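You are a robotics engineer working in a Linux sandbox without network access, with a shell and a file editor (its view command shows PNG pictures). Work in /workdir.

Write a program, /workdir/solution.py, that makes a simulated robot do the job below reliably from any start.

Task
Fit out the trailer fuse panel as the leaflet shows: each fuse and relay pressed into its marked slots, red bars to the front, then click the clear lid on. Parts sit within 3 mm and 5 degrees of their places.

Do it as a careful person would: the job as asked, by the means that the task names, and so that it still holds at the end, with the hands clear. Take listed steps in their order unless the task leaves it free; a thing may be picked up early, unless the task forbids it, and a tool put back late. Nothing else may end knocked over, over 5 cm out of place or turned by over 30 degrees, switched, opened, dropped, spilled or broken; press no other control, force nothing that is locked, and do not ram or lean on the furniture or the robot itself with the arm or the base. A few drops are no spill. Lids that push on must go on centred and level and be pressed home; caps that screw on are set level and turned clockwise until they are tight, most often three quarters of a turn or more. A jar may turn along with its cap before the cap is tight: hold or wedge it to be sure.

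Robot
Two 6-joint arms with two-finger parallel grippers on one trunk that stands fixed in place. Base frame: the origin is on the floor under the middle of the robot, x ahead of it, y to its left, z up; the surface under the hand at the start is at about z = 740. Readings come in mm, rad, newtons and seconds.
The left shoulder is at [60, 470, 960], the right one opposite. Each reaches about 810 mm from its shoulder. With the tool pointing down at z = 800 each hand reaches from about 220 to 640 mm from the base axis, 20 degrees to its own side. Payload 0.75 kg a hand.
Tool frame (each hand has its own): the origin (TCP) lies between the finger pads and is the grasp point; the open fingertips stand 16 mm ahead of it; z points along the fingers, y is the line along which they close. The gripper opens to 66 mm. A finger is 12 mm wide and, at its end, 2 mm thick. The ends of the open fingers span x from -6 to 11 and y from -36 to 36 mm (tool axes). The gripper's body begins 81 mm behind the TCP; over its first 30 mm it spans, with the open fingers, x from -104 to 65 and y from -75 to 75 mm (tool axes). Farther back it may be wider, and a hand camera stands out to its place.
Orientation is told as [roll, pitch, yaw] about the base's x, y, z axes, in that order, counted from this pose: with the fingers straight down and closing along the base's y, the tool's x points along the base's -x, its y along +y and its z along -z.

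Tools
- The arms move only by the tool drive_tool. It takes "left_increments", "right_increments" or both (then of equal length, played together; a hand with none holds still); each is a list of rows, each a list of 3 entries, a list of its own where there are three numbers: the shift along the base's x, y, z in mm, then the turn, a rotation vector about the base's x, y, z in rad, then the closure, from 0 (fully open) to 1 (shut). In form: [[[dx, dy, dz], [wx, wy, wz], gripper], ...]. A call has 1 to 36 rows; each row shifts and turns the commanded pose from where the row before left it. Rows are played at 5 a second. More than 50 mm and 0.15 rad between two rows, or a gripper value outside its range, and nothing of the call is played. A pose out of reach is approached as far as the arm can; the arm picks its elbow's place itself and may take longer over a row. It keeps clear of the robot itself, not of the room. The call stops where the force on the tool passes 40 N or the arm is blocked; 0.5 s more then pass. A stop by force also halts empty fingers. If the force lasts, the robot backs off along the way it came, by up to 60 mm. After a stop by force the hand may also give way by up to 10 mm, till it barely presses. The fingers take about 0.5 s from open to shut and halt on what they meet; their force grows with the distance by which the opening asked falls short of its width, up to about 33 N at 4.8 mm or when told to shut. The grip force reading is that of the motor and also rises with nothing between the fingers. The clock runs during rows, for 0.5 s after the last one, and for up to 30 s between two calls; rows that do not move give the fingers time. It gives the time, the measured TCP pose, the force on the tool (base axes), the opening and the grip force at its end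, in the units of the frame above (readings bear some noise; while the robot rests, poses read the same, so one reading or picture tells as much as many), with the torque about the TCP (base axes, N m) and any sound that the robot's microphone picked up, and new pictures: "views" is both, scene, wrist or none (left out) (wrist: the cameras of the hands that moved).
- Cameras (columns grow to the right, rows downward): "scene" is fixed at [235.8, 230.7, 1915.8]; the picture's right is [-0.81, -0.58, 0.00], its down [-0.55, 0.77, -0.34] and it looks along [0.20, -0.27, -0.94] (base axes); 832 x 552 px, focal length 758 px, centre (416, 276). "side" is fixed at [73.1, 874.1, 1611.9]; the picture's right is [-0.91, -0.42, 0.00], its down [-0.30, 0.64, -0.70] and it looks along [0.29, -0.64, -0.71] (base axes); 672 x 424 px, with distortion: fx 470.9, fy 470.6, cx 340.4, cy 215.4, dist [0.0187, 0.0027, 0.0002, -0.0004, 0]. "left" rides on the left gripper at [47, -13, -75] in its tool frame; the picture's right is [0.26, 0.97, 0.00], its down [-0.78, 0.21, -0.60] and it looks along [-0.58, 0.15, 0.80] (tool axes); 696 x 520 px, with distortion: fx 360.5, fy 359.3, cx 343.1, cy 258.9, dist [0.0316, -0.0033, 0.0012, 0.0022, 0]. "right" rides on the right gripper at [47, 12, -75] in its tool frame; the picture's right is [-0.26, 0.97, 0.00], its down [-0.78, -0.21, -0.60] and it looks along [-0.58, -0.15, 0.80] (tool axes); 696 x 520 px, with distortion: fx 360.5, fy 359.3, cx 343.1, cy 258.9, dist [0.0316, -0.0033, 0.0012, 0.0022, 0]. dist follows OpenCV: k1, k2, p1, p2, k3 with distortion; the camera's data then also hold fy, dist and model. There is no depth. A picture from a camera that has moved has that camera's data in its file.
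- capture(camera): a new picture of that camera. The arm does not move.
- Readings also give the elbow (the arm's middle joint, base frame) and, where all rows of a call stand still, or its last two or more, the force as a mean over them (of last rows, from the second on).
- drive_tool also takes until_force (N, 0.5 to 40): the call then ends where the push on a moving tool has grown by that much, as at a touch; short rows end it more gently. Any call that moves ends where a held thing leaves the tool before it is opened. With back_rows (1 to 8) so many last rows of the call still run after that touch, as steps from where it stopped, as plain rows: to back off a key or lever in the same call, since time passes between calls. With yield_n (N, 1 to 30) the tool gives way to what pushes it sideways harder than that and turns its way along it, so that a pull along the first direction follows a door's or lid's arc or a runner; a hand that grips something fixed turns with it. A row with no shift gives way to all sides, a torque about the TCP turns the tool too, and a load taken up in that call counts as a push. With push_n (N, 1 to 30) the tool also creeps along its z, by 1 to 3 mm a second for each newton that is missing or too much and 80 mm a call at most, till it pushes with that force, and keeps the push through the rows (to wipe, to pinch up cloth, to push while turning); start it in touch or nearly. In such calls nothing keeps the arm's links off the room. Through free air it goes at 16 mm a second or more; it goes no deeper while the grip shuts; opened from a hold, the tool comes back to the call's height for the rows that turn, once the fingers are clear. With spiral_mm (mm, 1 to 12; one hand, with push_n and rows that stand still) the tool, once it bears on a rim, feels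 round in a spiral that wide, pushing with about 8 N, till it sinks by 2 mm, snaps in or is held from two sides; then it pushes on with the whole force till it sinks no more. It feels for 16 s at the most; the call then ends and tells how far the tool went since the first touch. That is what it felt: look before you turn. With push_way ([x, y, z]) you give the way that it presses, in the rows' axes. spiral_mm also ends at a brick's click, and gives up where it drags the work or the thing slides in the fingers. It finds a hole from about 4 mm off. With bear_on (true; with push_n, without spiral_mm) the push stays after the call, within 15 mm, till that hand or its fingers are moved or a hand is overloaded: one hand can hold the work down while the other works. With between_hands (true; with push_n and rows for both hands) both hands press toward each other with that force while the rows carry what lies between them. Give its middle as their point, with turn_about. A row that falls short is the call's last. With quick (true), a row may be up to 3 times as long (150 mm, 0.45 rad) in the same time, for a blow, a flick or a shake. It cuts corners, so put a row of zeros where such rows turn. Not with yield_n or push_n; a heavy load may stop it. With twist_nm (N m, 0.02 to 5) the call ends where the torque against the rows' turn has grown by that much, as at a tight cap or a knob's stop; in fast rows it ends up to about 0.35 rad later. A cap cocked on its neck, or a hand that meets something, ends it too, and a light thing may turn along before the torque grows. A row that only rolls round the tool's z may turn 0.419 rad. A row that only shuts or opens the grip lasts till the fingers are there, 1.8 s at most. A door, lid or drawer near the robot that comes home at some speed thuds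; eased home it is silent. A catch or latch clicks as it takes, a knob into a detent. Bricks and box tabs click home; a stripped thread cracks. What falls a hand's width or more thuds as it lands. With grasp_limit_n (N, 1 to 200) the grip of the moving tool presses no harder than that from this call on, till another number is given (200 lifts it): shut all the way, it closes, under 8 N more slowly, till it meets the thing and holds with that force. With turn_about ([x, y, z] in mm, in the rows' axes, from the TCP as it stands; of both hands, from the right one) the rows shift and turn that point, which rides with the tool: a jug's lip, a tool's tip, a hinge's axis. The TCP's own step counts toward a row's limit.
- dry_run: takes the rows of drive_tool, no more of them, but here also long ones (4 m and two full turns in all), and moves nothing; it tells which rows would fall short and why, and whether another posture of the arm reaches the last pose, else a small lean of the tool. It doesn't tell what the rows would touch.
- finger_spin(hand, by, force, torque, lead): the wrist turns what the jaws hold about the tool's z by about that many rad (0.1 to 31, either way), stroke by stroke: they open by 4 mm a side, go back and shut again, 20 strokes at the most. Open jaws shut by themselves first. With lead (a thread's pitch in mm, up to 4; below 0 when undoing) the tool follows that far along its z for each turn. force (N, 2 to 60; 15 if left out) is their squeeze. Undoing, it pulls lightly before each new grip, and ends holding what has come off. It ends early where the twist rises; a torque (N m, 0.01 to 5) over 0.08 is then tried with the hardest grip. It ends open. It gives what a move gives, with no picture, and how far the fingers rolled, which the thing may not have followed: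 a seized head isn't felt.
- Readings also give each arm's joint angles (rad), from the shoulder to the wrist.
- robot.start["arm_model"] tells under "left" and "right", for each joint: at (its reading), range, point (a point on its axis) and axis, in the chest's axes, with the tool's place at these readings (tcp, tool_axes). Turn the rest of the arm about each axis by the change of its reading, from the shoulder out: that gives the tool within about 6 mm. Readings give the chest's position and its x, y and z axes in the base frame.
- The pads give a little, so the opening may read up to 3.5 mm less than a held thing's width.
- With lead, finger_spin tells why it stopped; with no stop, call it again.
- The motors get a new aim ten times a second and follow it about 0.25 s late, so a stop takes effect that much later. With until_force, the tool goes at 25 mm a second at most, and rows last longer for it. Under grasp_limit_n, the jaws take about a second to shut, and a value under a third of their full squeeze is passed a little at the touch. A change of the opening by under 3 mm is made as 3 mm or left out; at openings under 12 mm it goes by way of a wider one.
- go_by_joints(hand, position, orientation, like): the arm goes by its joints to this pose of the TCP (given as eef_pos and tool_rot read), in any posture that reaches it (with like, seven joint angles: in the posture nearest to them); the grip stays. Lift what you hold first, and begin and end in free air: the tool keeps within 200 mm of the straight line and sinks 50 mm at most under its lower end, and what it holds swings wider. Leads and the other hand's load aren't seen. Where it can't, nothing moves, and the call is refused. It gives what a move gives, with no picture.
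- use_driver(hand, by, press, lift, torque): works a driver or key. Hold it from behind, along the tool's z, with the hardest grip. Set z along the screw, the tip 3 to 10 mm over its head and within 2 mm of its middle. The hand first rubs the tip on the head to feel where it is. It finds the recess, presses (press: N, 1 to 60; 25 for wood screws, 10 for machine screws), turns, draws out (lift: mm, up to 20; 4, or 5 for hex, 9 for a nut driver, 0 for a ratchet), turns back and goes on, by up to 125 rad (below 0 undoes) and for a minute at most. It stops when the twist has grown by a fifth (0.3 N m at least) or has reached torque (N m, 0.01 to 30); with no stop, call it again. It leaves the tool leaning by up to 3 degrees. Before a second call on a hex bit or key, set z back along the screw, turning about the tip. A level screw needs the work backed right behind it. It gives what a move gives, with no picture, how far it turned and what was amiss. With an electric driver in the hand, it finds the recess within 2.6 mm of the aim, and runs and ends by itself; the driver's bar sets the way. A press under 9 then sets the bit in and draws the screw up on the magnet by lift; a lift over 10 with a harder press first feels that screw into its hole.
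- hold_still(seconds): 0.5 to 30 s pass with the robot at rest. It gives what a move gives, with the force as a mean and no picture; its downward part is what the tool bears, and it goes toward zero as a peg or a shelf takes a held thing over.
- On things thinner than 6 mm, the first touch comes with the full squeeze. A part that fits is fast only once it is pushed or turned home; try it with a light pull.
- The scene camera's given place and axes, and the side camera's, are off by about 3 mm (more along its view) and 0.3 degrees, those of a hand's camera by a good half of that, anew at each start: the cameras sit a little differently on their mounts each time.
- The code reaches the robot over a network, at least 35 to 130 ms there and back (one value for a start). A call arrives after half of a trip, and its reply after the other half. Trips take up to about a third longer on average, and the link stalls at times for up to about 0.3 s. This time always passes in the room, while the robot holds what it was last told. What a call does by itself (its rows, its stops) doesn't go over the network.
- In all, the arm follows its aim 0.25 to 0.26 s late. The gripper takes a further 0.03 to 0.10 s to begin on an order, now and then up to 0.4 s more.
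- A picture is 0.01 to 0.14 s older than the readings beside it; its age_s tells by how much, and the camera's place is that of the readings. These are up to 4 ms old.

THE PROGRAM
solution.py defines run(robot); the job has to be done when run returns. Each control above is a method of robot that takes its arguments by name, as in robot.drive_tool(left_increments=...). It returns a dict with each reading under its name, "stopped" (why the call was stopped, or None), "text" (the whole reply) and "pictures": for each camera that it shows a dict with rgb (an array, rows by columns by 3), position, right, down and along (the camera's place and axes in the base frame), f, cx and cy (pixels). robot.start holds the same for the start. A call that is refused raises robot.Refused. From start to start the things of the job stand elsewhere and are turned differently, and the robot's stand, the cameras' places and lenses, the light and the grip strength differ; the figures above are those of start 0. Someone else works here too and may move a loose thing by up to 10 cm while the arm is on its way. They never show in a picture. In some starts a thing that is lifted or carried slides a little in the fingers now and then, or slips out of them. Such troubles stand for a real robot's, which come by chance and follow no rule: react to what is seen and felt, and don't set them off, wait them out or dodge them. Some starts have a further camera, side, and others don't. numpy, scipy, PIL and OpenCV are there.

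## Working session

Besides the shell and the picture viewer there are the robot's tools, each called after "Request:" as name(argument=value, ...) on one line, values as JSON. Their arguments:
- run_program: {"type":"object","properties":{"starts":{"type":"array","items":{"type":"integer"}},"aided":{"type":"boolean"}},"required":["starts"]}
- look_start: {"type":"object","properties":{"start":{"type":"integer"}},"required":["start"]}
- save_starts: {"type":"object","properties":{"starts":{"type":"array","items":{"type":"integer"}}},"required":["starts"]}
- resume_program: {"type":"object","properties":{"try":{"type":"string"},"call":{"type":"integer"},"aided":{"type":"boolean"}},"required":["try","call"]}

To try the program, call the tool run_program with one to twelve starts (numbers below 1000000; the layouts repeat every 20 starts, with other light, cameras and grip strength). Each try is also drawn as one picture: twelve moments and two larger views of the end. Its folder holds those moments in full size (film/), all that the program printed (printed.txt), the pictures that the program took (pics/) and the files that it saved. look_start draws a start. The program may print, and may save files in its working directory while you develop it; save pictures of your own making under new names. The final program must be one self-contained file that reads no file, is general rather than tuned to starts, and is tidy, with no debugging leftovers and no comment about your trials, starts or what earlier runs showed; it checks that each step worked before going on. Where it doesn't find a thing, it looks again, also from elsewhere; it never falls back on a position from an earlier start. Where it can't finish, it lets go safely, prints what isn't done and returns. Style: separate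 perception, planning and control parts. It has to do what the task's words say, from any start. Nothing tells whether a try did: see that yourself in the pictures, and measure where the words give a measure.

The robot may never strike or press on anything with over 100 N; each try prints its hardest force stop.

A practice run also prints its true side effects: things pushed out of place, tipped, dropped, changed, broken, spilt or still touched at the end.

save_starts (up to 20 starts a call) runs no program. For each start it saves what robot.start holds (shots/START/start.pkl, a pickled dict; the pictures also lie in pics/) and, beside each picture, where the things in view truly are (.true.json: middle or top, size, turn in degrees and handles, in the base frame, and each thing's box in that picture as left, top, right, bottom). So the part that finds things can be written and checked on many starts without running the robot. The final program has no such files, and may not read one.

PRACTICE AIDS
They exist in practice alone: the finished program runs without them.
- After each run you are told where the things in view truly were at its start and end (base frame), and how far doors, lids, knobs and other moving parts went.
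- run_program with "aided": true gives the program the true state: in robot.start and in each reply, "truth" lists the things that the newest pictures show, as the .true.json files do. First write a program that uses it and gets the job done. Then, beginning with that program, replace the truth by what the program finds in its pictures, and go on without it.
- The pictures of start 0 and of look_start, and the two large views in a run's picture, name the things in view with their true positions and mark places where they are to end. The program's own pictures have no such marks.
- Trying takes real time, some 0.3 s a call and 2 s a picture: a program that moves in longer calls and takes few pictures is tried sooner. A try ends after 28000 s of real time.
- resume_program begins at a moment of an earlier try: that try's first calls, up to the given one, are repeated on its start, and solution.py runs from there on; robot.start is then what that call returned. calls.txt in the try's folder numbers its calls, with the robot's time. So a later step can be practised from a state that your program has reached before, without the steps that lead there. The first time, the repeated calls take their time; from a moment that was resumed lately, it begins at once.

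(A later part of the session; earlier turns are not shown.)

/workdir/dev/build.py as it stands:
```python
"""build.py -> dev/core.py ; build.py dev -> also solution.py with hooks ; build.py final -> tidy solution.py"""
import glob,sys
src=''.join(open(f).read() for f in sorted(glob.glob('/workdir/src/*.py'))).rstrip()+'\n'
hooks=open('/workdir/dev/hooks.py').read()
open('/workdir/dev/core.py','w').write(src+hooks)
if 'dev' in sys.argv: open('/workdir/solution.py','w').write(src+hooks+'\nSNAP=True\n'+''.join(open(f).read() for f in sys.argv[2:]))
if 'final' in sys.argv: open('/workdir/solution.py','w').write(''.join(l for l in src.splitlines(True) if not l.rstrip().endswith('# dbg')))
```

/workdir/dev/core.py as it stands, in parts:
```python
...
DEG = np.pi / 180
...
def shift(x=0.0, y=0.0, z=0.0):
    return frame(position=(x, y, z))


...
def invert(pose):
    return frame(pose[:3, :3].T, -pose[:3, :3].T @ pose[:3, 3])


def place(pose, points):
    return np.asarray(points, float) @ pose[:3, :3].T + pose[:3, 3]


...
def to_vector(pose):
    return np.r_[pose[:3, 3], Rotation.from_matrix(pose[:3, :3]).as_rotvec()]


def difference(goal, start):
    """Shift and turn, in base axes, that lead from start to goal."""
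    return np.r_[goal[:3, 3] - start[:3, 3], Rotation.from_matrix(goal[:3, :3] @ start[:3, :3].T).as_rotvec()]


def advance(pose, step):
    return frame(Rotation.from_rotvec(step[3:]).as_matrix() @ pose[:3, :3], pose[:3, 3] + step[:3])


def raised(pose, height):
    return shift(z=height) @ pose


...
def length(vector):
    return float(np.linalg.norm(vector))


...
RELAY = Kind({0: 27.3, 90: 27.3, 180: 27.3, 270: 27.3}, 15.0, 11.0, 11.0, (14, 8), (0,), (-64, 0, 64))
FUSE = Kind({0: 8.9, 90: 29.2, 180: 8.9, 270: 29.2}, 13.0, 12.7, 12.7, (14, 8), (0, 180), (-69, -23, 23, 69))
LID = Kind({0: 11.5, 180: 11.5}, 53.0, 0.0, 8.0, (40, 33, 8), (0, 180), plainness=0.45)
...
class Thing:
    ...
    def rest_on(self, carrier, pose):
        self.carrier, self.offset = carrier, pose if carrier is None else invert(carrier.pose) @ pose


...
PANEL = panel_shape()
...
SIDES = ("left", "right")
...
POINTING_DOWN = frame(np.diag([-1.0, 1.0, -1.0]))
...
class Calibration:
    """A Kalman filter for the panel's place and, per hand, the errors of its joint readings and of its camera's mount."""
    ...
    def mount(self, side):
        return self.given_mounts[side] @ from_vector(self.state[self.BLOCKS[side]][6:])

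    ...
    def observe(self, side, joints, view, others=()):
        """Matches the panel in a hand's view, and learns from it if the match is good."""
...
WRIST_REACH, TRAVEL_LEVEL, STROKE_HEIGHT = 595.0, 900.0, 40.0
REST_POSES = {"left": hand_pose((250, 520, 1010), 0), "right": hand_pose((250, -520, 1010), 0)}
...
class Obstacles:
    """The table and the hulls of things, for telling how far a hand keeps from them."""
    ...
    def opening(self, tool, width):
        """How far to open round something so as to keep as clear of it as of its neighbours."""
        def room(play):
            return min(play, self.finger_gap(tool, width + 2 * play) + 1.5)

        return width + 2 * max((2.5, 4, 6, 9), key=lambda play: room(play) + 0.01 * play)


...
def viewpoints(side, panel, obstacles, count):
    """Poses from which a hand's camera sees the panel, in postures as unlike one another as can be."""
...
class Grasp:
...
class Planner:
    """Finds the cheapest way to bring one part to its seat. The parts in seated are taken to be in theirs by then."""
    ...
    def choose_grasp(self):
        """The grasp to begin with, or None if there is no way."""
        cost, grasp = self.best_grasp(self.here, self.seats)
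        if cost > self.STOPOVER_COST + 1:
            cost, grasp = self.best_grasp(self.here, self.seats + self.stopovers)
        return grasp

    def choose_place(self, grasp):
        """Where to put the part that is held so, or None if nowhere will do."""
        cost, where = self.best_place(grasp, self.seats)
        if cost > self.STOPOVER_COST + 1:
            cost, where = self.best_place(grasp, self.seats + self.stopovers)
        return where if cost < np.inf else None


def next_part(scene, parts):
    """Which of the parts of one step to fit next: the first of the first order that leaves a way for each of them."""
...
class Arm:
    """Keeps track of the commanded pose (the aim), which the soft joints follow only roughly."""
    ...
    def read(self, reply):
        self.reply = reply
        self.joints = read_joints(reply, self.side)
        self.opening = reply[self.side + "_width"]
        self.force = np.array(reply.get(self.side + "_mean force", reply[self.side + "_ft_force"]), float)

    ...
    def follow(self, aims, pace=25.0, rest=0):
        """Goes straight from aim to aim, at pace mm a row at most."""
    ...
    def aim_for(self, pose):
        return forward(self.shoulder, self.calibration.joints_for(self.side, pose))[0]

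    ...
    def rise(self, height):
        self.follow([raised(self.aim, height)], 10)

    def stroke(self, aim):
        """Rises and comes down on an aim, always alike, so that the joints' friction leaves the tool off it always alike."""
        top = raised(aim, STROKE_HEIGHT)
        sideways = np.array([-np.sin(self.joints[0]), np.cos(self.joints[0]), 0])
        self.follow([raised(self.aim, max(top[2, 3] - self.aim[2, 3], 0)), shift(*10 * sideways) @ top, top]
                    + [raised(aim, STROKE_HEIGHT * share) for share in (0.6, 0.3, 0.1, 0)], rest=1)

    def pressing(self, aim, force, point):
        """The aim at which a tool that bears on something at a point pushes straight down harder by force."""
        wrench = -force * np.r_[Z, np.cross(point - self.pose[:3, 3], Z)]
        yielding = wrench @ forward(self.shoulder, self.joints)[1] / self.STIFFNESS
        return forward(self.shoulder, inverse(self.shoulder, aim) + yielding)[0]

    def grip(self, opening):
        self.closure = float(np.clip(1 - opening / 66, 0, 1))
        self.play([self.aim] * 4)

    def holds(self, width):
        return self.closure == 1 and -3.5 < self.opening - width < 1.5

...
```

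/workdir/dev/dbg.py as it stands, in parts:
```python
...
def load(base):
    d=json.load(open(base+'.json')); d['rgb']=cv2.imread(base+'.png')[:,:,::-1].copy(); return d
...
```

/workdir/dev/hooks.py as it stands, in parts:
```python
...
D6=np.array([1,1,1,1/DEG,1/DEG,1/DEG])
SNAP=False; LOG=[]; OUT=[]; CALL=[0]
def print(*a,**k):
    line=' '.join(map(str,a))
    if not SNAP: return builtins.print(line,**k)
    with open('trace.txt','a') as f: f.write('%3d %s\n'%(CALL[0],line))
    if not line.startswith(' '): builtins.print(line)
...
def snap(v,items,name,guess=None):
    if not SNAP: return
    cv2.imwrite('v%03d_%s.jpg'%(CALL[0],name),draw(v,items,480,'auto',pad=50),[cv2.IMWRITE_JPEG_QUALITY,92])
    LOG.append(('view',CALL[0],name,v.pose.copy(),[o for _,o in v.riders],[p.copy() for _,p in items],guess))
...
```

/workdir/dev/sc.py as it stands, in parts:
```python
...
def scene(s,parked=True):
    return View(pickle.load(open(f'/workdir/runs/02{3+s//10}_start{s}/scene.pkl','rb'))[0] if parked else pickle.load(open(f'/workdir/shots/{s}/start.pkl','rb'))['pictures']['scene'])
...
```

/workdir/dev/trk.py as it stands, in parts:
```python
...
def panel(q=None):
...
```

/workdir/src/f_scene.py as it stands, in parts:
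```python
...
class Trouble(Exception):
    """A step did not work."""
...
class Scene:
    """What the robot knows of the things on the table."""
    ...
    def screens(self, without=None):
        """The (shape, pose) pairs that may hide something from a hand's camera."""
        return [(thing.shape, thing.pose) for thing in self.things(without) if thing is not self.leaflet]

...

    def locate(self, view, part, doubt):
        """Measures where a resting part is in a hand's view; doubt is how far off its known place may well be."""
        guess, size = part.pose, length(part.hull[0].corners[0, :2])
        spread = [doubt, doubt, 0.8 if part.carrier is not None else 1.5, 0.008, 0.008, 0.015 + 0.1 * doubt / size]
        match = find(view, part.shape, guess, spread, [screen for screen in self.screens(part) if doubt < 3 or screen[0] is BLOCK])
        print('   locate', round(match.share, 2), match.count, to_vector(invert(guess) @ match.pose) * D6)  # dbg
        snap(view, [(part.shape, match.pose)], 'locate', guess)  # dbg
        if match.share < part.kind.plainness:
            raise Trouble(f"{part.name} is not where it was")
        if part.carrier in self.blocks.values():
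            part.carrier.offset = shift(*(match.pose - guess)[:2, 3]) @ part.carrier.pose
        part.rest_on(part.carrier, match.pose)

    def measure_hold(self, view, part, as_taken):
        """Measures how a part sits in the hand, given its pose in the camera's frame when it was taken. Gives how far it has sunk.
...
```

```bash
cd /workdir && cat > src/i_job.py <<'E'
# ======================================================================================================================
# Control: the job
# ======================================================================================================================
class Handling:
    """Takes one part with one hand and puts it in one place."""

    # Force in N, and degrees by which the part is rocked under it.
    FIRM_PUSHES = ((1, 0), (3, 0), (6, 0), (10, 0), (14, 0), (18, 0), (21, 0), (24, 0), (18, 3), (18, -3), (27, 0), (21, 5), (21, -5))
    LIGHT_PUSHES = tuple((force, 0) for force in range(1, 7))

    def __init__(self, scene, arm, planner, grasp):
        self.scene, self.arm, self.planner, self.grasp = scene, arm, planner, grasp
        self.part, self.obstacles = planner.part, planner.obstacles
        self.as_taken = None  # the part's pose in the camera's frame

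    def pick(self):
        arm, part, tool = self.arm, self.part, self.grasp.tool
        self.reach_round(self.hover())
        arm.grip(0)
        print('   shut', arm.opening, arm.force)  # dbg
        if not arm.holds(self.grasp.width):
            raise Trouble(f"the fingers missed {part.name}")
        in_plane = difference(invert(arm.pose) @ part.pose, invert(tool)) * (1, 0, 1, 0, 1, 0)
        offset = advance(invert(tool), in_plane)
        if part.carrier is self.scene.panel and not self.comes_out():
            raise Trouble(f"{part.name} is stuck")
        part.carrier, part.offset = arm, offset
        self.as_taken = invert(arm.calibration.mount(arm.side)) @ offset
        arm.rise(45)

    def hover(self):
        """Looks at the part from close above it. Gives the aim that would bring the fingers round it."""
        arm, part, tool = self.arm, self.part, self.grasp.tool
        goal = part.pose @ tool
        arm.grip(self.obstacles.opening(goal, self.grasp.width))
        hover = shift(*-22 * goal[:2, 2], 36) @ goal
        arm.travel(raised(hover, STROKE_HEIGHT), self.obstacles)
        aim = arm.aim_for(hover)
        for gain in (1, 0.6):
            arm.stroke(aim)
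            aim = advance(aim, gain * difference(hover, arm.pose))
        self.scene.locate(arm.look(), part, 7)
        return advance(aim, difference(part.pose @ tool, hover))

    def reach_round(self, aim):
        arm, part, tool = self.arm, self.part, self.grasp.tool
        held_up = False
        for _ in range(6):
            arm.stroke(aim)
            if length((part.pose @ tool - arm.pose)[:3, 3]) < 2:
                self.scene.locate(arm.look(), part, 0.8)
            error = difference(part.pose @ tool, arm.pose)
            print('   reach', error * D6, arm.force)  # dbg
            if length(error[:3]) < 2:
                return
            if held_up and error[2] < -2.5:
                break
            aim, held_up = advance(aim, 0.7 * error), error[2] < -2.5
        raise Trouble(f"the fingers don't get round {part.name}")

    def comes_out(self):
        """Pulls lightly at a part on the panel."""
        arm = self.arm
        aim, start = arm.aim, arm.pose
        for force in (0, 4, 8, 12):
            arm.follow([arm.pressing(raised(aim, 8), -force, start[:3, 3])], 4, rest=2)
            print('   pull', force, arm.pose[2, 3] - start[2, 3], arm.force)  # dbg
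            if arm.pose[2, 3] - start[2, 3] > 3:
                return True
        arm.follow([aim], 6, rest=2)
        return False

    def put(self):
        arm, part, planner = self.arm, self.part, self.planner
        sunk = self.scene.measure_hold(arm.look(), part, self.as_taken)
        if sunk > 8 and planner.here.carrier is None and part.kind is LID:
            where = planner.here
        else:
            where = planner.choose_place(Grasp(arm.side, invert(part.offset), self.grasp.width))
        if where is None:
            raise Trouble(f"{part.name} can't be put anywhere as it is held")
        print('   place', where.final, to_vector(where.offset) * D6)  # dbg
        if where.slotted:
            self.enter(where, self.take_aim(where, [part.kind.travel + height for height in part.kind.hovers]))
            self.push_home(where)
        else:
            self.set_down(where)
        self.let_go(where)

    def miss(self, where, height):
        """Shift and turn that would bring the part's lowest point to a height above its place."""
        tip = shift(z=-self.part.kind.blades)
        return difference(raised(where.pose @ tip, height), self.part.pose @ tip)

    def corrected(self, aim, miss):
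        tip = self.part.offset @ shift(z=-self.part.kind.blades)
        return advance(aim @ tip, miss) @ invert(tip)

    def look(self, where):
        """A view that is tied to the panel, if the place is on it."""
        view = self.arm.look()
        if where.carrier is self.scene.panel:
            self.scene.see_panel(self.arm, view)
        return view

    def check_hold(self, where):
        self.scene.measure_hold(self.look(where), self.part, self.as_taken)

    def take_aim(self, where, heights):
        """Hovers over a place at falling heights. Gives the aim that would put the part there."""
        arm = self.arm
        goal = where.pose @ invert(self.part.offset)
        arm.travel(raised(goal, heights[0] + STROKE_HEIGHT), self.obstacles)
        aim, gain = arm.aim_for(goal), 1.0
        for height in heights:
            arm.stroke(raised(aim, height))
            self.check_hold(where)
            print('   hover', self.miss(where, height) * D6)  # dbg
            aim, gain = self.corrected(aim, gain * self.miss(where, height)), 0.7
        return aim

    def enter(self, where, aim):
        """Comes down lightly again and again, each time aiming better, until the part has gone in a little way."""
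        arm, travel = self.arm, self.part.kind.travel
        aim = raised(aim, travel - 3.5)
        near_misses = 0
        for attempt in range(24):
            arm.stroke(aim)
            miss = self.miss(where, travel)
            print('   peck', miss * D6, arm.force)  # dbg
            if 0.7 < miss[2] < 2:
                arm.follow([raised(arm.aim, -4)], 2, rest=1)
                print('   sink', self.miss(where, travel) * D6, arm.force)  # dbg
            if self.miss(where, travel)[2] >= 2:
                self.check_hold(where)
                if self.miss(where, travel)[2] > 1.5:
                    return
            elif attempt % 2 == 0:
                self.check_hold(where)
            miss = self.miss(where, travel)
            near_misses += length(miss[:2]) < 0.7
            spiral = 0.4 * np.sqrt(max(near_misses - 2, 0)) * np.array([np.cos(2.4 * near_misses), np.sin(2.4 * near_misses)])
            aim = self.corrected(aim, np.r_[0.5 * (miss[:2] + spiral), miss[2] - 2 if miss[2] < -0.6 else 0, 0.3 * miss[3:]])
        raise Trouble(f"{self.part.name} doesn't go in")

    def push_home(self, where):
        """Pushes harder step by step until the part clicks; at a stopover, lightly until it stands."""
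        arm, start = self.arm, self.arm.pose
        aim, arm.clicked = arm.aim, False
        for force, rock in self.FIRM_PUSHES if where.final else self.LIGHT_PUSHES:
            unloaded = raised(aim, arm.pose[2, 3] - start[2, 3])
            rocked = self.corrected(raised(unloaded, -3), np.r_[0, 0, 0, rock * DEG * arm.pose[:3, 1]])
            arm.follow([arm.pressing(rocked, force, self.part.pose[:3, 3])], 3, rest=2)
            print('   push', force, rock, self.miss(where, 0) * D6, arm.force)  # dbg
            to_go = -self.miss(where, 0)[2]
            if arm.clicked or (to_go > 6 and force > 10) or (to_go < 1 and not where.final):
                break
        arm.follow([raised(aim, arm.pose[2, 3] - start[2, 3])], 6, rest=2)
        print('   eased', self.miss(where, 0) * D6, arm.force)  # dbg
        if to_go > 6 and not arm.clicked:
            raise Trouble(f"{self.part.name} doesn't go in")
        if where.final and not arm.clicked and self.comes_out():
            raise Trouble(f"{self.part.name} doesn't click home")

    def set_down(self, where):
        aim = self.take_aim(where, (20, 12))
        self.arm.stroke(raised(aim, 3))
        for _ in range(8):
            height = self.part.pose[2, 3]
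            self.arm.follow([raised(self.arm.aim, -2.5)], 2, rest=1)
            print('   lower', self.miss(where, 0) * D6, self.arm.force)  # dbg
            if height - self.part.pose[2, 3] < 0.5 and self.miss(where, 0)[2] > -1.5:
                break

    def let_go(self, where):
        """Opens, rises, and checks that the part has stayed where it was put."""
        arm, part = self.arm, self.part
        arm.grip(self.obstacles.opening(arm.pose, self.grasp.width))
        part.rest_on(where.carrier, where.pose if where.slotted else part.pose)
        arm.rise(35)
        self.scene.locate(self.look(where), part, 1.3)
        error = difference(part.pose, where.pose)
        print('   left at', error * D6)  # dbg
        if where.final:
            if length(error[:3]) > 2.8 or length(error[3:]) > 4.5 * DEG:
                raise Trouble(f"{part.name} doesn't sit in its place")
            part.offset, part.fast = where.offset, True


class Job:
    PATIENCE = 4

    def __init__(self, robot):
        self.robot = robot
        self.scene = Scene(Calibration(robot.start))
        self.arms = {side: Arm(robot, side, self.scene.calibration) for side in SIDES}
        self.handling = None

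    def rest(self, arms):
        for arm in arms:
            if length((arm.aim - REST_POSES[arm.side])[:3, 3]) > 40:
                arm.travel(REST_POSES[arm.side], Obstacles(self.scene) if self.scene.overview else None)

    def survey(self):
        self.rest(self.arms.values())
        self.scene.survey(self.robot.capture(camera="scene")["pictures"]["scene"])

    def calibrate(self, arm):
        obstacles = Obstacles(self.scene)
        for pose in viewpoints(arm.side, self.scene.panel.pose, obstacles, 4):
            arm.travel(pose, obstacles)
            self.scene.see_panel(arm, arm.look())
        self.rest([arm])

    def move_one(self, parts):
        if not (self.handling and self.handling.part.carrier is self.handling.arm):
            self.survey()
            part = next_part(self.scene, sorted(parts, key=lambda part: part.carrier in self.scene.blocks.values()))
            planner = Planner(self.scene, part)
            grasp = planner.choose_grasp()
            if grasp is None:
                raise Trouble(f"no hand can bring {part.name} to its place")
            print('  ==', part.name, grasp.side, to_vector(grasp.tool @ POINTING_DOWN) * D6)  # dbg
            self.handling = Handling(self.scene, self.arms[grasp.side], planner, grasp)
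            self.handling.pick()
        self.handling.put()

    def recover(self, trouble):
        print(f"Trying again, since {trouble}.")
        self.PATIENCE -= 1
        arm, part = self.handling.arm, self.handling.part
        lost = part.carrier is arm and not arm.holds(self.handling.grasp.width)
        if self.PATIENCE < 0 or lost:
            arm.rise(60)  # dbg
            snap(arm.look(), [], 'trouble')  # dbg
            self.rest([arm])  # dbg
            self.robot.capture(camera="scene")  # dbg
            raise trouble
        if part.carrier is not arm and arm.closure == 1:
            arm.grip(self.handling.grasp.width + 10)
        arm.rise(40)

    def work(self):
        self.survey()
        for arm in self.arms.values():
            self.calibrate(arm)
        self.fit_all()

    def fit_all(self):
        for kind in (RELAY, FUSE, LID):
            while parts := [part for part in self.scene.parts if part.kind is kind and not part.fast]:
                try:
                    self.move_one(parts)
                except Trouble as trouble:
                    self.recover(trouble)
        self.rest(self.arms.values())


def run(robot):
    job = Job(robot)
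    try:
        job.work()
    except Trouble as trouble:
        print(f"Stopped, since {trouble}.")
    undone = [part.name for part in job.scene.parts if not part.fast]
    print("Not fitted: " + ", ".join(undone) + "." if undone else "All relays, fuses and the lid are fitted.")
E
python3 - <<'E'
p='src/f_scene.py'; s=open(p).read()
s=s.replace('''    def locate(self, view, part, doubt):''','''    def see_panel(self, arm, view):
        before = self.panel.pose  # dbg
        match = self.calibration.observe(arm.side, arm.joints, view, self.screens(self.panel))
        print('   panel', match and (round(match.share, 2), match.count, to_vector(invert(before) @ match.pose) * D6))  # dbg
        snap(view, [(PANEL, self.panel.pose)], 'panel')  # dbg
        return match is not None

    def locate(self, view, part, doubt):''')
open(p,'w').write(s)
p='dev/hooks.py'; s=open(p).read()
s+='''
class _P(pickle.Pickler):
    def persistent_id(s,o):
        if isinstance(o,Rec): return 'robot'
        for n in ('RELAY','FUSE','LID','BLOCK','PANEL'):
            if o is globals()[n]: return n
        if isinstance(o,View): o.__dict__.pop('edge_maps',None)
def dump(job,name):
    if SNAP:
        import gzip
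        for a in job.arms.values(): a.reply={k:v for k,v in a.reply.items() if k!='pictures'}
        with gzip.open(name,'wb',1) as f: _P(f).dump(job)
def restore(path,robot):
    import gzip
    class U(pickle.Unpickler):
        def persistent_load(s,n): return robot if n=='robot' else globals()[n]
        def find_class(s,m,n): return globals()[n] if n in globals() and not m.startswith(('numpy','scipy','builtins')) else super().find_class(m,n)
    return U(gzip.open(path)).load()
if 'Job' in globals():
    _recover=Job.recover
    def _rec(s,t):
        dump(s,'state%03d.pkl'%CALL[0]); return _recover(s,t)
    Job.recover=_rec
'''
open(p,'w').write(s)
E
python3 dev/build.py dev
```

```text
(no output)
```

Request:
run_program(starts=[0,2,5,12,13,14,15,16,17,18,19], aided=true)

```text
start 0: the program ran to its end; ended at 785 s after 362 calls; force stops 0; side effects: none; picture: runs/031_start0/film.png
truly, at the start (base frame, mm): plug-in relay middle [510.0, -196.0, 767.0], turned -7.0 degrees; plug-in relay middle [574.0, -203.0, 767.0], turned -97.0 degrees; plug-in relay middle [447.0, -188.0, 767.0], turned 173.0 degrees; maxi fuse middle [610.0, 147.0, 765.0], turned -101.0 degrees; maxi fuse middle [519.0, 166.0, 765.0], turned -101.0 degrees; maxi fuse middle [655.0, 138.0, 765.0], turned -101.0 degrees; maxi fuse middle [565.0, 157.0, 765.0], turned -101.0 degrees; clear panel lid middle [407.0, -9.0, 770.0], turned -86.0 degrees; wooden relay block middle [510.0, -196.0, 750.0], turned -97.0 degrees; socket holder middle [560.0, 670.0, 753.0], turned -90.0 degrees; banded short socket middle [470.0, 450.0, 759.0], turned -135.0 degrees
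truly, at the end (base frame, mm): plug-in relay middle [574.0, 22.0, 778.0], turned -90.0 degrees; plug-in relay middle [574.0, -30.0, 778.0], turned -90.0 degrees; plug-in relay middle [574.0, -82.0, 778.0], turned -90.0 degrees; maxi fuse middle [529.0, 27.0, 775.0], turned -90.0 degrees; maxi fuse middle [529.0, -12.0, 775.0], turned -90.0 degrees; maxi fuse middle [529.0, -49.0, 775.0], turned -90.0 degrees; maxi fuse middle [529.0, -88.0, 775.0], turned -90.0 degrees; clear panel lid middle [550.0, -30.0, 792.0], turned -90.0 degrees; banded short socket middle [470.0, 450.0, 759.0], turned -135.0 degrees; banded short socket middle [460.0, 385.0, 759.0], turned -61.0 degrees; banded short socket middle [545.0, 445.0, 759.0], turned -93.0 degrees; banded short socket middle [535.0, 380.0, 759.0], turned -77.0 degrees; socket holder middle [560.0, 670.0, 753.0], turned -90.0 degrees
All relays, fuses and the lid are fitted.

start 2: the program ran to its end; ended at 584 s after 263 calls; force stops 0; side effects: none; picture: runs/031_start2/film.png
truly, at the start (base frame, mm): plug-in relay middle [326.0, -279.0, 767.0], turned -18.0 degrees; plug-in relay middle [387.0, -299.0, 767.0], turned -108.0 degrees; plug-in relay middle [265.0, -260.0, 767.0], turned 162.0 degrees; maxi fuse middle [409.0, 164.0, 765.0], turned -83.0 degrees; maxi fuse middle [318.0, 153.0, 765.0], turned -83.0 degrees; maxi fuse middle [455.0, 170.0, 765.0], turned -83.0 degrees; maxi fuse middle [363.0, 159.0, 765.0], turned -83.0 degrees; clear panel lid middle [271.0, -74.0, 770.0], turned -93.0 degrees; wooden relay block middle [326.0, -279.0, 750.0], turned -108.0 degrees; wooden fuse block middle [386.0, 162.0, 750.0], turned -83.0 degrees; fuse panel leaflet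 middle [606.0, 24.0, 873.0], turned -91.0 degrees; banded short socket middle [310.0, 335.0, 759.0], turned -61.0 degrees; banded short socket middle [385.0, 330.0, 759.0], turned -77.0 degrees; banded deep socket middle [470.0, 330.0, 778.0], turned -109.0 degrees
truly, at the end (base frame, mm): plug-in relay middle [424.0, -28.0, 778.0], turned -90.0 degrees; plug-in relay middle [424.0, -80.0, 778.0], turned -90.0 degrees; plug-in relay middle [424.0, -132.0, 778.0], turned -90.0 degrees; maxi fuse middle [379.0, -23.0, 775.0], turned -90.0 degrees; maxi fuse middle [379.0, -61.0, 775.0], turned -90.0 degrees; maxi fuse middle [379.0, -99.0, 774.0], turned -90.0 degrees; maxi fuse middle [379.0, -137.0, 775.0], turned -90.0 degrees; clear panel lid middle [400.0, -80.0, 792.0], turned -90.0 degrees; banded short socket middle [320.0, 400.0, 759.0], turned -135.0 degrees; banded short socket middle [395.0, 395.0, 759.0], turned -93.0 degrees; banded short socket middle [310.0, 335.0, 759.0], turned -61.0 degrees; socket holder middle [410.0, 620.0, 753.0], turned -90.0 degrees; banded short socket middle [385.0, 330.0, 759.0], turned -77.0 degrees; wooden relay block middle [319.0, -282.0, 750.0], turned -108.0 degrees; banded deep socket middle [480.0, 400.0, 778.0], turned -125.0 degrees; banded deep socket middle [470.0, 330.0, 778.0], turned -109.0 degrees
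All relays, fuses and the lid are fitted.

start 5: the program ran to its end; ended at 592 s after 273 calls; force stops 0; side effects: none; picture: runs/031_start5/film.png
truly, at the start (base frame, mm): plug-in relay middle [355.0, -372.0, 767.0], turned -16.0 degrees; plug-in relay middle [416.0, -390.0, 767.0], turned -106.0 degrees; plug-in relay middle [293.0, -355.0, 767.0], turned 164.0 degrees; maxi fuse middle [405.0, 14.0, 765.0], turned -102.0 degrees; maxi fuse middle [315.0, 33.0, 765.0], turned -102.0 degrees; maxi fuse middle [450.0, 5.0, 765.0], turned -102.0 degrees; maxi fuse middle [360.0, 24.0, 765.0], turned -102.0 degrees; clear panel lid middle [309.0, -186.0, 770.0], turned 99.0 degrees; wooden fuse block middle [383.0, 19.0, 750.0], turned -102.0 degrees; wooden relay block middle [355.0, -372.0, 750.0], turned -106.0 degrees; banded short socket middle [360.0, 235.0, 759.0], turned -61.0 degrees; banded short socket middle [435.0, 230.0, 759.0], turned -77.0 degrees; banded deep socket middle [520.0, 230.0, 778.0], turned -109.0 degrees; banded short socket middle [370.0, 300.0, 759.0], turned -135.0 degrees; banded short socket middle [445.0, 295.0, 759.0], turned -93.0 degrees; banded deep socket middle [530.0, 300.0, 778.0], turned -125.0 degrees
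truly, at the end (base frame, mm): plug-in relay middle [474.0, -128.0, 778.0], turned -90.0 degrees; plug-in relay middle [474.0, -180.0, 777.0], turned -90.0 degrees; plug-in relay middle [474.0, -232.0, 778.0], turned -90.0 degrees; maxi fuse middle [429.0, -123.0, 775.0], turned -90.0 degrees; maxi fuse middle [429.0, -162.0, 775.0], turned -90.0 degrees; maxi fuse middle [429.0, -199.0, 775.0], turned -90.0 degrees; maxi fuse middle [429.0, -238.0, 775.0], turned -90.0 degrees; clear panel lid middle [450.0, -180.0, 792.0], turned 90.0 degrees; wooden relay block middle [350.0, -378.0, 750.0], turned -106.0 degrees; banded short socket middle [370.0, 300.0, 759.0], turned -135.0 degrees; banded short socket middle [445.0, 295.0, 759.0], turned -93.0 degrees; banded short socket middle [360.0, 235.0, 759.0], turned -61.0 degrees; banded short socket middle [435.0, 230.0, 759.0], turned -77.0 degrees; banded deep socket middle [530.0, 300.0, 778.0], turned -125.0 degrees
All relays, fuses and the lid are fitted.

start 12: the program ran to its end; ended at 657 s after 296 calls; force stops 0; side effects: none; picture: runs/031_start12/film.png
truly, at the start (base frame, mm): plug-in relay middle [384.0, -253.0, 767.0], turned 23.0 degrees; plug-in relay middle [443.0, -227.0, 767.0], turned -67.0 degrees; plug-in relay middle [325.0, -278.0, 767.0], turned -157.0 degrees; maxi fuse middle [374.0, 188.0, 765.0], turned -95.0 degrees; maxi fuse middle [283.0, 196.0, 765.0], turned -95.0 degrees; maxi fuse middle [420.0, 184.0, 765.0], turned -95.0 degrees; maxi fuse middle [328.0, 192.0, 765.0], turned -95.0 degrees; clear panel lid middle [317.0, -27.0, 770.0], turned -89.0 degrees; wooden relay block middle [384.0, -253.0, 750.0], turned -67.0 degrees; wooden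 fuse block middle [351.0, 190.0, 750.0], turned -95.0 degrees; fuse panel leaflet middle [678.0, 22.0, 873.0], turned -87.0 degrees
truly, at the end (base frame, mm): plug-in relay middle [474.0, 21.0, 778.0], turned -90.0 degrees; plug-in relay middle [474.0, -30.0, 778.0], turned -90.0 degrees; plug-in relay middle [474.0, -82.0, 778.0], turned -90.0 degrees; maxi fuse middle [429.0, 27.0, 775.0], turned -90.0 degrees; maxi fuse middle [429.0, -11.0, 775.0], turned -90.0 degrees; maxi fuse middle [429.0, -49.0, 775.0], turned -90.0 degrees; maxi fuse middle [429.0, -87.0, 775.0], turned -90.0 degrees; clear panel lid middle [450.0, -30.0, 792.0], turned -90.0 degrees; banded short socket middle [370.0, 450.0, 759.0], turned -135.0 degrees; banded short socket middle [360.0, 385.0, 759.0], turned -61.0 degrees; banded short socket middle [445.0, 445.0, 759.0], turned -93.0 degrees; banded short socket middle [435.0, 380.0, 759.0], turned -77.0 degrees; socket holder middle [460.0, 670.0, 753.0], turned -90.0 degrees; banded deep socket middle [530.0, 450.0, 778.0], turned -125.0 degrees; banded deep socket middle [520.0, 380.0, 778.0], turned -109.0 degrees; wooden relay block middle [379.0, -256.0, 750.0], turned -67.0 degrees
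All relays, fuses and the lid are fitted.

start 13: the program ran to its end; ended at 643 s after 286 calls; force stops 0; side effects: none; picture: runs/031_start13/film.png
truly, at the start (base frame, mm): plug-in relay middle [338.0, -406.0, 767.0], turned -24.0 degrees; plug-in relay middle [397.0, -432.0, 767.0], turned -114.0 degrees; plug-in relay middle [280.0, -380.0, 767.0], turned 156.0 degrees; maxi fuse middle [500.0, 27.0, 765.0], turned -89.0 degrees; maxi fuse middle [408.0, 25.0, 765.0], turned -89.0 degrees; maxi fuse middle [546.0, 28.0, 765.0], turned -89.0 degrees; maxi fuse middle [454.0, 26.0, 765.0], turned -89.0 degrees; clear panel lid middle [249.0, -212.0, 770.0], turned -106.0 degrees; wooden fuse block middle [477.0, 27.0, 750.0], turned -89.0 degrees; wooden relay block middle [338.0, -406.0, 750.0], turned -114.0 degrees; fuse panel leaflet middle [658.0, -259.0, 873.0], turned -105.0 degrees; banded short socket middle [385.0, 230.0, 759.0], turned -77.0 degrees; banded short socket middle [310.0, 235.0, 759.0], turned -61.0 degrees; banded deep socket middle [470.0, 230.0, 778.0], turned -109.0 degrees; banded short socket middle [395.0, 295.0, 759.0], turned -93.0 degrees; banded short socket middle [320.0, 300.0, 759.0], turned -135.0 degrees
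truly, at the end (base frame, mm): plug-in relay middle [424.0, -128.0, 778.0], turned -90.0 degrees; plug-in relay middle [424.0, -180.0, 777.0], turned -90.0 degrees; plug-in relay middle [424.0, -232.0, 778.0], turned -90.0 degrees; maxi fuse middle [379.0, -122.0, 775.0], turned -90.0 degrees; maxi fuse middle [379.0, -162.0, 775.0], turned -90.0 degrees; maxi fuse middle [379.0, -200.0, 775.0], turned -90.0 degrees; maxi fuse middle [379.0, -238.0, 775.0], turned -90.0 degrees; clear panel lid middle [400.0, -180.0, 792.0], turned -90.0 degrees; wooden relay block middle [333.0, -408.0, 750.0], turned -114.0 degrees; socket holder middle [410.0, 520.0, 753.0], turned -90.0 degrees; banded short socket middle [320.0, 300.0, 759.0], turned -135.0 degrees; banded short socket middle [395.0, 295.0, 759.0], turned -93.0 degrees; banded short socket middle [310.0, 235.0, 759.0], turned -61.0 degrees; banded deep socket middle [480.0, 300.0, 778.0], turned -125.0 degrees; banded short socket middle [385.0, 230.0, 759.0], turned -77.0 degrees; banded deep socket middle [470.0, 230.0, 778.0], turned -109.0 degrees
All relays, fuses and the lid are fitted.

start 14: the program ran to its end; ended at 559 s after 264 calls; force stops 0; side effects: none; picture: runs/031_start14/film.png
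truly, at the start (base frame, mm): plug-in relay middle [472.0, -384.0, 767.0], turned -9.0 degrees; plug-in relay middle [535.0, -395.0, 767.0], turned -99.0 degrees; plug-in relay middle [409.0, -374.0, 767.0], turned 171.0 degrees; maxi fuse middle [517.0, 14.0, 765.0], turned -108.0 degrees; maxi fuse middle [429.0, 42.0, 765.0], turned -108.0 degrees; maxi fuse middle [561.0, 0.0, 765.0], turned -108.0 degrees; maxi fuse middle [473.0, 28.0, 765.0], turned -108.0 degrees; clear panel lid middle [360.0, -214.0, 770.0], turned -76.0 degrees; wooden fuse block middle [495.0, 21.0, 750.0], turned -108.0 degrees; banded short socket middle [410.0, 235.0, 759.0], turned -61.0 degrees; banded short socket middle [485.0, 230.0, 759.0], turned -77.0 degrees; banded short socket middle [420.0, 300.0, 759.0], turned -135.0 degrees; banded deep socket middle [570.0, 230.0, 778.0], turned -109.0 degrees; banded short socket middle [495.0, 295.0, 759.0], turned -93.0 degrees; banded deep socket middle [580.0, 300.0, 778.0], turned -125.0 degrees; wooden relay block middle [472.0, -384.0, 750.0], turned -99.0 degrees
truly, at the end (base frame, mm): plug-in relay middle [524.0, -128.0, 778.0], turned -90.0 degrees; plug-in relay middle [524.0, -180.0, 778.0], turned -90.0 degrees; plug-in relay middle [524.0, -232.0, 778.0], turned -90.0 degrees; maxi fuse middle [479.0, -124.0, 775.0], turned -90.0 degrees; maxi fuse middle [479.0, -162.0, 775.0], turned -90.0 degrees; maxi fuse middle [479.0, -200.0, 775.0], turned -90.0 degrees; maxi fuse middle [479.0, -238.0, 775.0], turned -90.0 degrees; clear panel lid middle [500.0, -180.0, 792.0], turned -90.0 degrees; wooden relay block middle [461.0, -384.0, 750.0], turned -99.0 degrees; socket holder middle [510.0, 520.0, 753.0],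 turned -90.0 degrees; banded short socket middle [420.0, 300.0, 759.0], turned -135.0 degrees; banded short socket middle [410.0, 235.0, 759.0], turned -61.0 degrees; banded short socket middle [495.0, 295.0, 759.0], turned -93.0 degrees; banded short socket middle [485.0, 230.0, 759.0], turned -77.0 degrees
All relays, fuses and the lid are fitted.

start 15: the program ran to its end; ended at 599 s after 287 calls; force stops 0; side effects: none; picture: runs/031_start15/film.png
truly, at the start (base frame, mm): plug-in relay middle [341.0, -218.0, 767.0], turned -4.0 degrees; plug-in relay middle [405.0, -223.0, 767.0], turned -94.0 degrees; plug-in relay middle [277.0, -214.0, 767.0], turned 176.0 degrees; maxi fuse middle [386.0, 184.0, 765.0], turned -64.0 degrees; maxi fuse middle [303.0, 144.0, 765.0], turned -64.0 degrees; maxi fuse middle [427.0, 205.0, 765.0], turned -64.0 degrees; maxi fuse middle [345.0, 164.0, 765.0], turned -64.0 degrees; clear panel lid middle [304.0, -26.0, 770.0], turned -99.0 degrees; wooden fuse block middle [365.0, 174.0, 750.0], turned -64.0 degrees; wooden relay block middle [341.0, -218.0, 750.0], turned -94.0 degrees; banded short socket middle [360.0, 385.0, 759.0], turned -61.0 degrees; banded short socket middle [435.0, 380.0, 759.0], turned -77.0 degrees; fuse panel leaflet middle [683.0, 81.0, 873.0], turned -81.0 degrees; banded deep socket middle [520.0, 380.0, 778.0], turned -109.0 degrees; banded short socket middle [370.0, 450.0, 759.0], turned -135.0 degrees; banded short socket middle [445.0, 445.0, 759.0], turned -93.0 degrees
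truly, at the end (base frame, mm): plug-in relay middle [474.0, 22.0, 778.0], turned -90.0 degrees; plug-in relay middle [474.0, -30.0, 778.0], turned -90.0 degrees; plug-in relay middle [474.0, -82.0, 778.0], turned -90.0 degrees; maxi fuse middle [429.0, 28.0, 775.0], turned -90.0 degrees; maxi fuse middle [429.0, -11.0, 775.0], turned -90.0 degrees; maxi fuse middle [429.0, -48.0, 775.0], turned -90.0 degrees; maxi fuse middle [429.0, -87.0, 775.0], turned -90.0 degrees; clear panel lid middle [450.0, -30.0, 792.0], turned -90.0 degrees; banded short socket middle [370.0, 450.0, 759.0], turned -135.0 degrees; banded short socket middle [360.0, 385.0, 759.0], turned -61.0 degrees; banded short socket middle [445.0, 445.0, 759.0], turned -93.0 degrees; banded short socket middle [435.0, 380.0, 759.0], turned -77.0 degrees; socket holder middle [460.0, 670.0, 753.0], turned -90.0 degrees; banded deep socket middle [530.0, 450.0, 778.0], turned -125.0 degrees; wooden relay block middle [334.0, -222.0, 750.0], turned -93.0 degrees; banded deep socket middle [520.0, 380.0, 778.0], turned -109.0 degrees
All relays, fuses and the lid are fitted.

start 16: the program ran to its end; ended at 567 s after 264 calls; force stops 0; side effects: none; picture: runs/031_start16/film.png
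truly, at the start (base frame, mm): plug-in relay middle [402.0, -210.0, 767.0], turned 22.0 degrees; plug-in relay middle [461.0, -187.0, 767.0], turned -68.0 degrees; plug-in relay middle [342.0, -234.0, 767.0], turned -158.0 degrees; maxi fuse middle [395.0, 270.0, 765.0], turned -85.0 degrees; maxi fuse middle [303.0, 262.0, 765.0], turned -85.0 degrees; maxi fuse middle [440.0, 274.0, 765.0], turned -85.0 degrees; maxi fuse middle [349.0, 266.0, 765.0], turned -85.0 degrees; clear panel lid middle [265.0, -9.0, 770.0], turned -72.0 degrees; wooden relay block middle [402.0, -210.0, 750.0], turned -68.0 degrees; wooden fuse block middle [372.0, 268.0, 750.0], turned -85.0 degrees
truly, at the end (base frame, mm): plug-in relay middle [424.0, 72.0, 778.0], turned -90.0 degrees; plug-in relay middle [424.0, 20.0, 778.0], turned -90.0 degrees; plug-in relay middle [424.0, -32.0, 778.0], turned -90.0 degrees; maxi fuse middle [379.0, 77.0, 775.0], turned -90.0 degrees; maxi fuse middle [379.0, 39.0, 775.0], turned -90.0 degrees; maxi fuse middle [379.0, 1.0, 775.0], turned -90.0 degrees; maxi fuse middle [379.0, -37.0, 775.0], turned -90.0 degrees; clear panel lid middle [400.0, 20.0, 792.0], turned -90.0 degrees; banded short socket middle [320.0, 500.0, 759.0], turned -135.0 degrees; banded short socket middle [310.0, 435.0, 759.0], turned -61.0 degrees; banded short socket middle [395.0, 495.0, 759.0], turned -93.0 degrees; banded short socket middle [385.0, 430.0, 759.0], turned -77.0 degrees; banded deep socket middle [480.0, 500.0, 778.0], turned -125.0 degrees; banded deep socket middle [470.0, 430.0, 778.0], turned -109.0 degrees; socket holder middle [410.0, 720.0, 753.0], turned -90.0 degrees; wooden fuse block middle [356.0, 276.0, 750.0], turned -86.0 degrees
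All relays, fuses and the lid are fitted.

start 17: the program crashed; ended at 440 s after 202 calls; force stops 0; side effects: fp fuse40 is still touched; picture: runs/031_start17/film.png
truly, at the start (base frame, mm): plug-in relay middle [439.0, -304.0, 767.0], turned -12.0 degrees; plug-in relay middle [502.0, -318.0, 767.0], turned -102.0 degrees; plug-in relay middle [377.0, -291.0, 767.0], turned 168.0 degrees; maxi fuse middle [531.0, 180.0, 765.0], turned -56.0 degrees; maxi fuse middle [456.0, 128.0, 765.0], turned -56.0 degrees; maxi fuse middle [569.0, 206.0, 765.0], turned -56.0 degrees; maxi fuse middle [494.0, 154.0, 765.0], turned -56.0 degrees; clear panel lid middle [355.0, -84.0, 770.0], turned 94.0 degrees; wooden relay block middle [439.0, -304.0, 750.0], turned -102.0 degrees; wooden fuse block middle [512.0, 167.0, 750.0], turned -56.0 degrees; banded short socket middle [410.0, 335.0, 759.0], turned -61.0 degrees; banded short socket middle [485.0, 330.0, 759.0], turned -77.0 degrees; banded deep socket middle [570.0, 330.0, 778.0], turned -109.0 degrees; fuse panel leaflet middle [761.0, -83.0, 873.0], turned -81.0 degrees; banded short socket middle [420.0, 400.0, 759.0], turned -135.0 degrees
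truly, at the end (base frame, mm): plug-in relay middle [524.0, -29.0, 778.0], turned -89.0 degrees; plug-in relay middle [524.0, -80.0, 778.0], turned -90.0 degrees; plug-in relay middle [524.0, -133.0, 778.0], turned -89.0 degrees; maxi fuse middle [526.0, 179.0, 765.0], turned -55.0 degrees; maxi fuse middle [450.0, 127.0, 765.0], turned -55.0 degrees; maxi fuse middle [478.0, -19.0, 787.0], turned -90.0 degrees; maxi fuse middle [479.0, -137.0, 775.0], turned -90.0 degrees; clear panel lid middle [355.0, -84.0, 770.0], turned 94.0 degrees; wooden fuse block middle [507.0, 166.0, 750.0], turned -55.0 degrees; fuse panel leaflet middle [761.0, -83.0, 873.0], turned -81.0 degrees; wooden relay block middle [433.0, -306.0, 750.0], turned -102.0 degrees; banded short socket middle [485.0, 330.0, 759.0], turned -77.0 degrees; banded deep socket middle [570.0, 330.0, 778.0], turned -109.0 degrees; banded short socket middle [410.0, 335.0, 759.0], turned -61.0 degrees; banded short socket middle [495.0, 395.0, 759.0], turned -93.0 degrees; banded short socket middle [420.0, 400.0, 759.0], turned -135.0 degrees
Traceback (most recent call last):
  File "solution.py", line 1450, in fit_all
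    self.move_one(parts)
    ~~~~~~~~~~~~~^^^^^^^
  File "solution.py", line 1423, in move_one
    self.handling.put()
    ~~~~~~~~~~~~~~~~~^^
  File "solution.py", line 1282, in put
    self.push_home(where)
    ~~~~~~~~~~~~~~^^^^^^^
  File "solution.py", line 1358, in push_home
    raise Trouble(f"{self.part.name} doesn't go in")
<run_path>.Trouble: the 40 A fuse doesn't go in

During handling of the above exception, another exception occurred:

Traceback (most recent call last):
  File "solution.py", line 1507, in run
    try: _run(Rec(robot))
         ~~~~^^^^^^^^^^^^
  File "solution.py", line 1459, in run
    job.work()
    ~~~~~~~~^^
  File "solution.py", line 1444, in work
    self.fit_all()
    ~~~~~~~~~~~~^^
  File "solution.py", line 1452, in fit_all
    self.recover(trouble)
    ~~~~~~~~~~~~^^^^^^^^^
  File "solution.py", line 1532, in _rec
    dump(s,'state%03d.pkl'%CALL[0]); return _recover(s,t)
    ~~~~^^^^^^^^^^^^^^^^^^^^^^^^^^^
  File "solution.py", line 1522, in dump
    with gzip.open(name,'wb',1) as f: _P(f).dump(job)
                                      ~~~~~~~~~~^^^^^
_pickle.PicklingError: Can't pickle <class '<run_path>.Job'>: import of module '<run_path>' failed

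start 18: the program ran to its end; ended at 608 s after 273 calls; force stops 0; side effects: none; picture: runs/031_start18/film.png
truly, at the start (base frame, mm): plug-in relay middle [396.0, -235.0, 767.0], turned -15.0 degrees; plug-in relay middle [458.0, -252.0, 767.0], turned -105.0 degrees; plug-in relay middle [334.0, -218.0, 767.0], turned 165.0 degrees; maxi fuse middle [443.0, 204.0, 765.0], turned -85.0 degrees; maxi fuse middle [352.0, 195.0, 765.0], turned -85.0 degrees; maxi fuse middle [489.0, 208.0, 765.0], turned -85.0 degrees; maxi fuse middle [398.0, 199.0, 765.0], turned -85.0 degrees; clear panel lid middle [344.0, 13.0, 770.0], turned -84.0 degrees; wooden fuse block middle [421.0, 201.0, 750.0], turned -85.0 degrees; wooden relay block middle [396.0, -235.0, 750.0], turned -105.0 degrees; banded short socket middle [410.0, 385.0, 759.0], turned -61.0 degrees; banded short socket middle [485.0, 380.0, 759.0], turned -77.0 degrees; banded deep socket middle [570.0, 380.0, 778.0], turned -109.0 degrees; banded short socket middle [420.0, 450.0, 759.0], turned -135.0 degrees; banded short socket middle [495.0, 445.0, 759.0], turned -93.0 degrees
truly, at the end (base frame, mm): plug-in relay middle [524.0, 22.0, 778.0], turned -90.0 degrees; plug-in relay middle [524.0, -30.0, 778.0], turned -90.0 degrees; plug-in relay middle [524.0, -82.0, 778.0], turned -90.0 degrees; maxi fuse middle [479.0, 28.0, 775.0], turned -90.0 degrees; maxi fuse middle [479.0, -11.0, 775.0], turned -90.0 degrees; maxi fuse middle [479.0, -49.0, 775.0], turned -90.0 degrees; maxi fuse middle [479.0, -87.0, 775.0], turned -90.0 degrees; clear panel lid middle [500.0, -30.0, 792.0], turned -90.0 degrees; banded short socket middle [420.0, 450.0, 759.0], turned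 -135.0 degrees; banded short socket middle [410.0, 385.0, 759.0], turned -61.0 degrees; banded short socket middle [495.0, 445.0, 759.0], turned -93.0 degrees; banded short socket middle [485.0, 380.0, 759.0], turned -77.0 degrees; socket holder middle [510.0, 670.0, 753.0], turned -90.0 degrees; wooden relay block middle [392.0, -238.0, 750.0], turned -105.0 degrees; banded deep socket middle [580.0, 450.0, 778.0], turned -125.0 degrees; banded deep socket middle [570.0, 380.0, 778.0], turned -109.0 degrees
All relays, fuses and the lid are fitted.

start 19: the program ran to its end; ended at 578 s after 263 calls; force stops 0; side effects: none; picture: runs/031_start19/film.png
truly, at the start (base frame, mm): plug-in relay middle [403.0, -194.0, 767.0], turned -9.0 degrees; plug-in relay middle [466.0, -205.0, 767.0], turned -99.0 degrees; plug-in relay middle [340.0, -184.0, 767.0], turned 171.0 degrees; maxi fuse middle [427.0, 151.0, 765.0], turned -74.0 degrees; maxi fuse middle [338.0, 125.0, 765.0], turned -74.0 degrees; maxi fuse middle [471.0, 163.0, 765.0], turned -74.0 degrees; maxi fuse middle [383.0, 138.0, 765.0], turned -74.0 degrees; clear panel lid middle [373.0, -42.0, 770.0], turned -81.0 degrees; wooden fuse block middle [405.0, 144.0, 750.0], turned -74.0 degrees; wooden relay block middle [403.0, -194.0, 750.0], turned -99.0 degrees; banded short socket middle [410.0, 385.0, 759.0], turned -61.0 degrees; banded short socket middle [485.0, 380.0, 759.0], turned -77.0 degrees; banded deep socket middle [570.0, 380.0, 778.0], turned -109.0 degrees; banded short socket middle [420.0, 450.0, 759.0], turned -135.0 degrees
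truly, at the end (base frame, mm): plug-in relay middle [524.0, 22.0, 778.0], turned -90.0 degrees; plug-in relay middle [524.0, -30.0, 778.0], turned -90.0 degrees; plug-in relay middle [524.0, -82.0, 778.0], turned -90.0 degrees; maxi fuse middle [479.0, 27.0, 775.0], turned -90.0 degrees; maxi fuse middle [479.0, -11.0, 775.0], turned -90.0 degrees; maxi fuse middle [479.0, -50.0, 775.0], turned -90.0 degrees; maxi fuse middle [479.0, -87.0, 775.0], turned -90.0 degrees; clear panel lid middle [500.0, -30.0, 792.0], turned -90.0 degrees; banded short socket middle [420.0, 450.0, 759.0], turned -135.0 degrees; banded short socket middle [410.0, 385.0, 759.0], turned -61.0 degrees; banded short socket middle [495.0, 445.0, 759.0], turned -93.0 degrees; banded short socket middle [485.0, 380.0, 759.0], turned -77.0 degrees; banded deep socket middle [570.0, 380.0, 778.0], turned -109.0 degrees; wooden relay block middle [400.0, -200.0, 750.0], turned -98.0 degrees
All relays, fuses and the lid are fitted.
```

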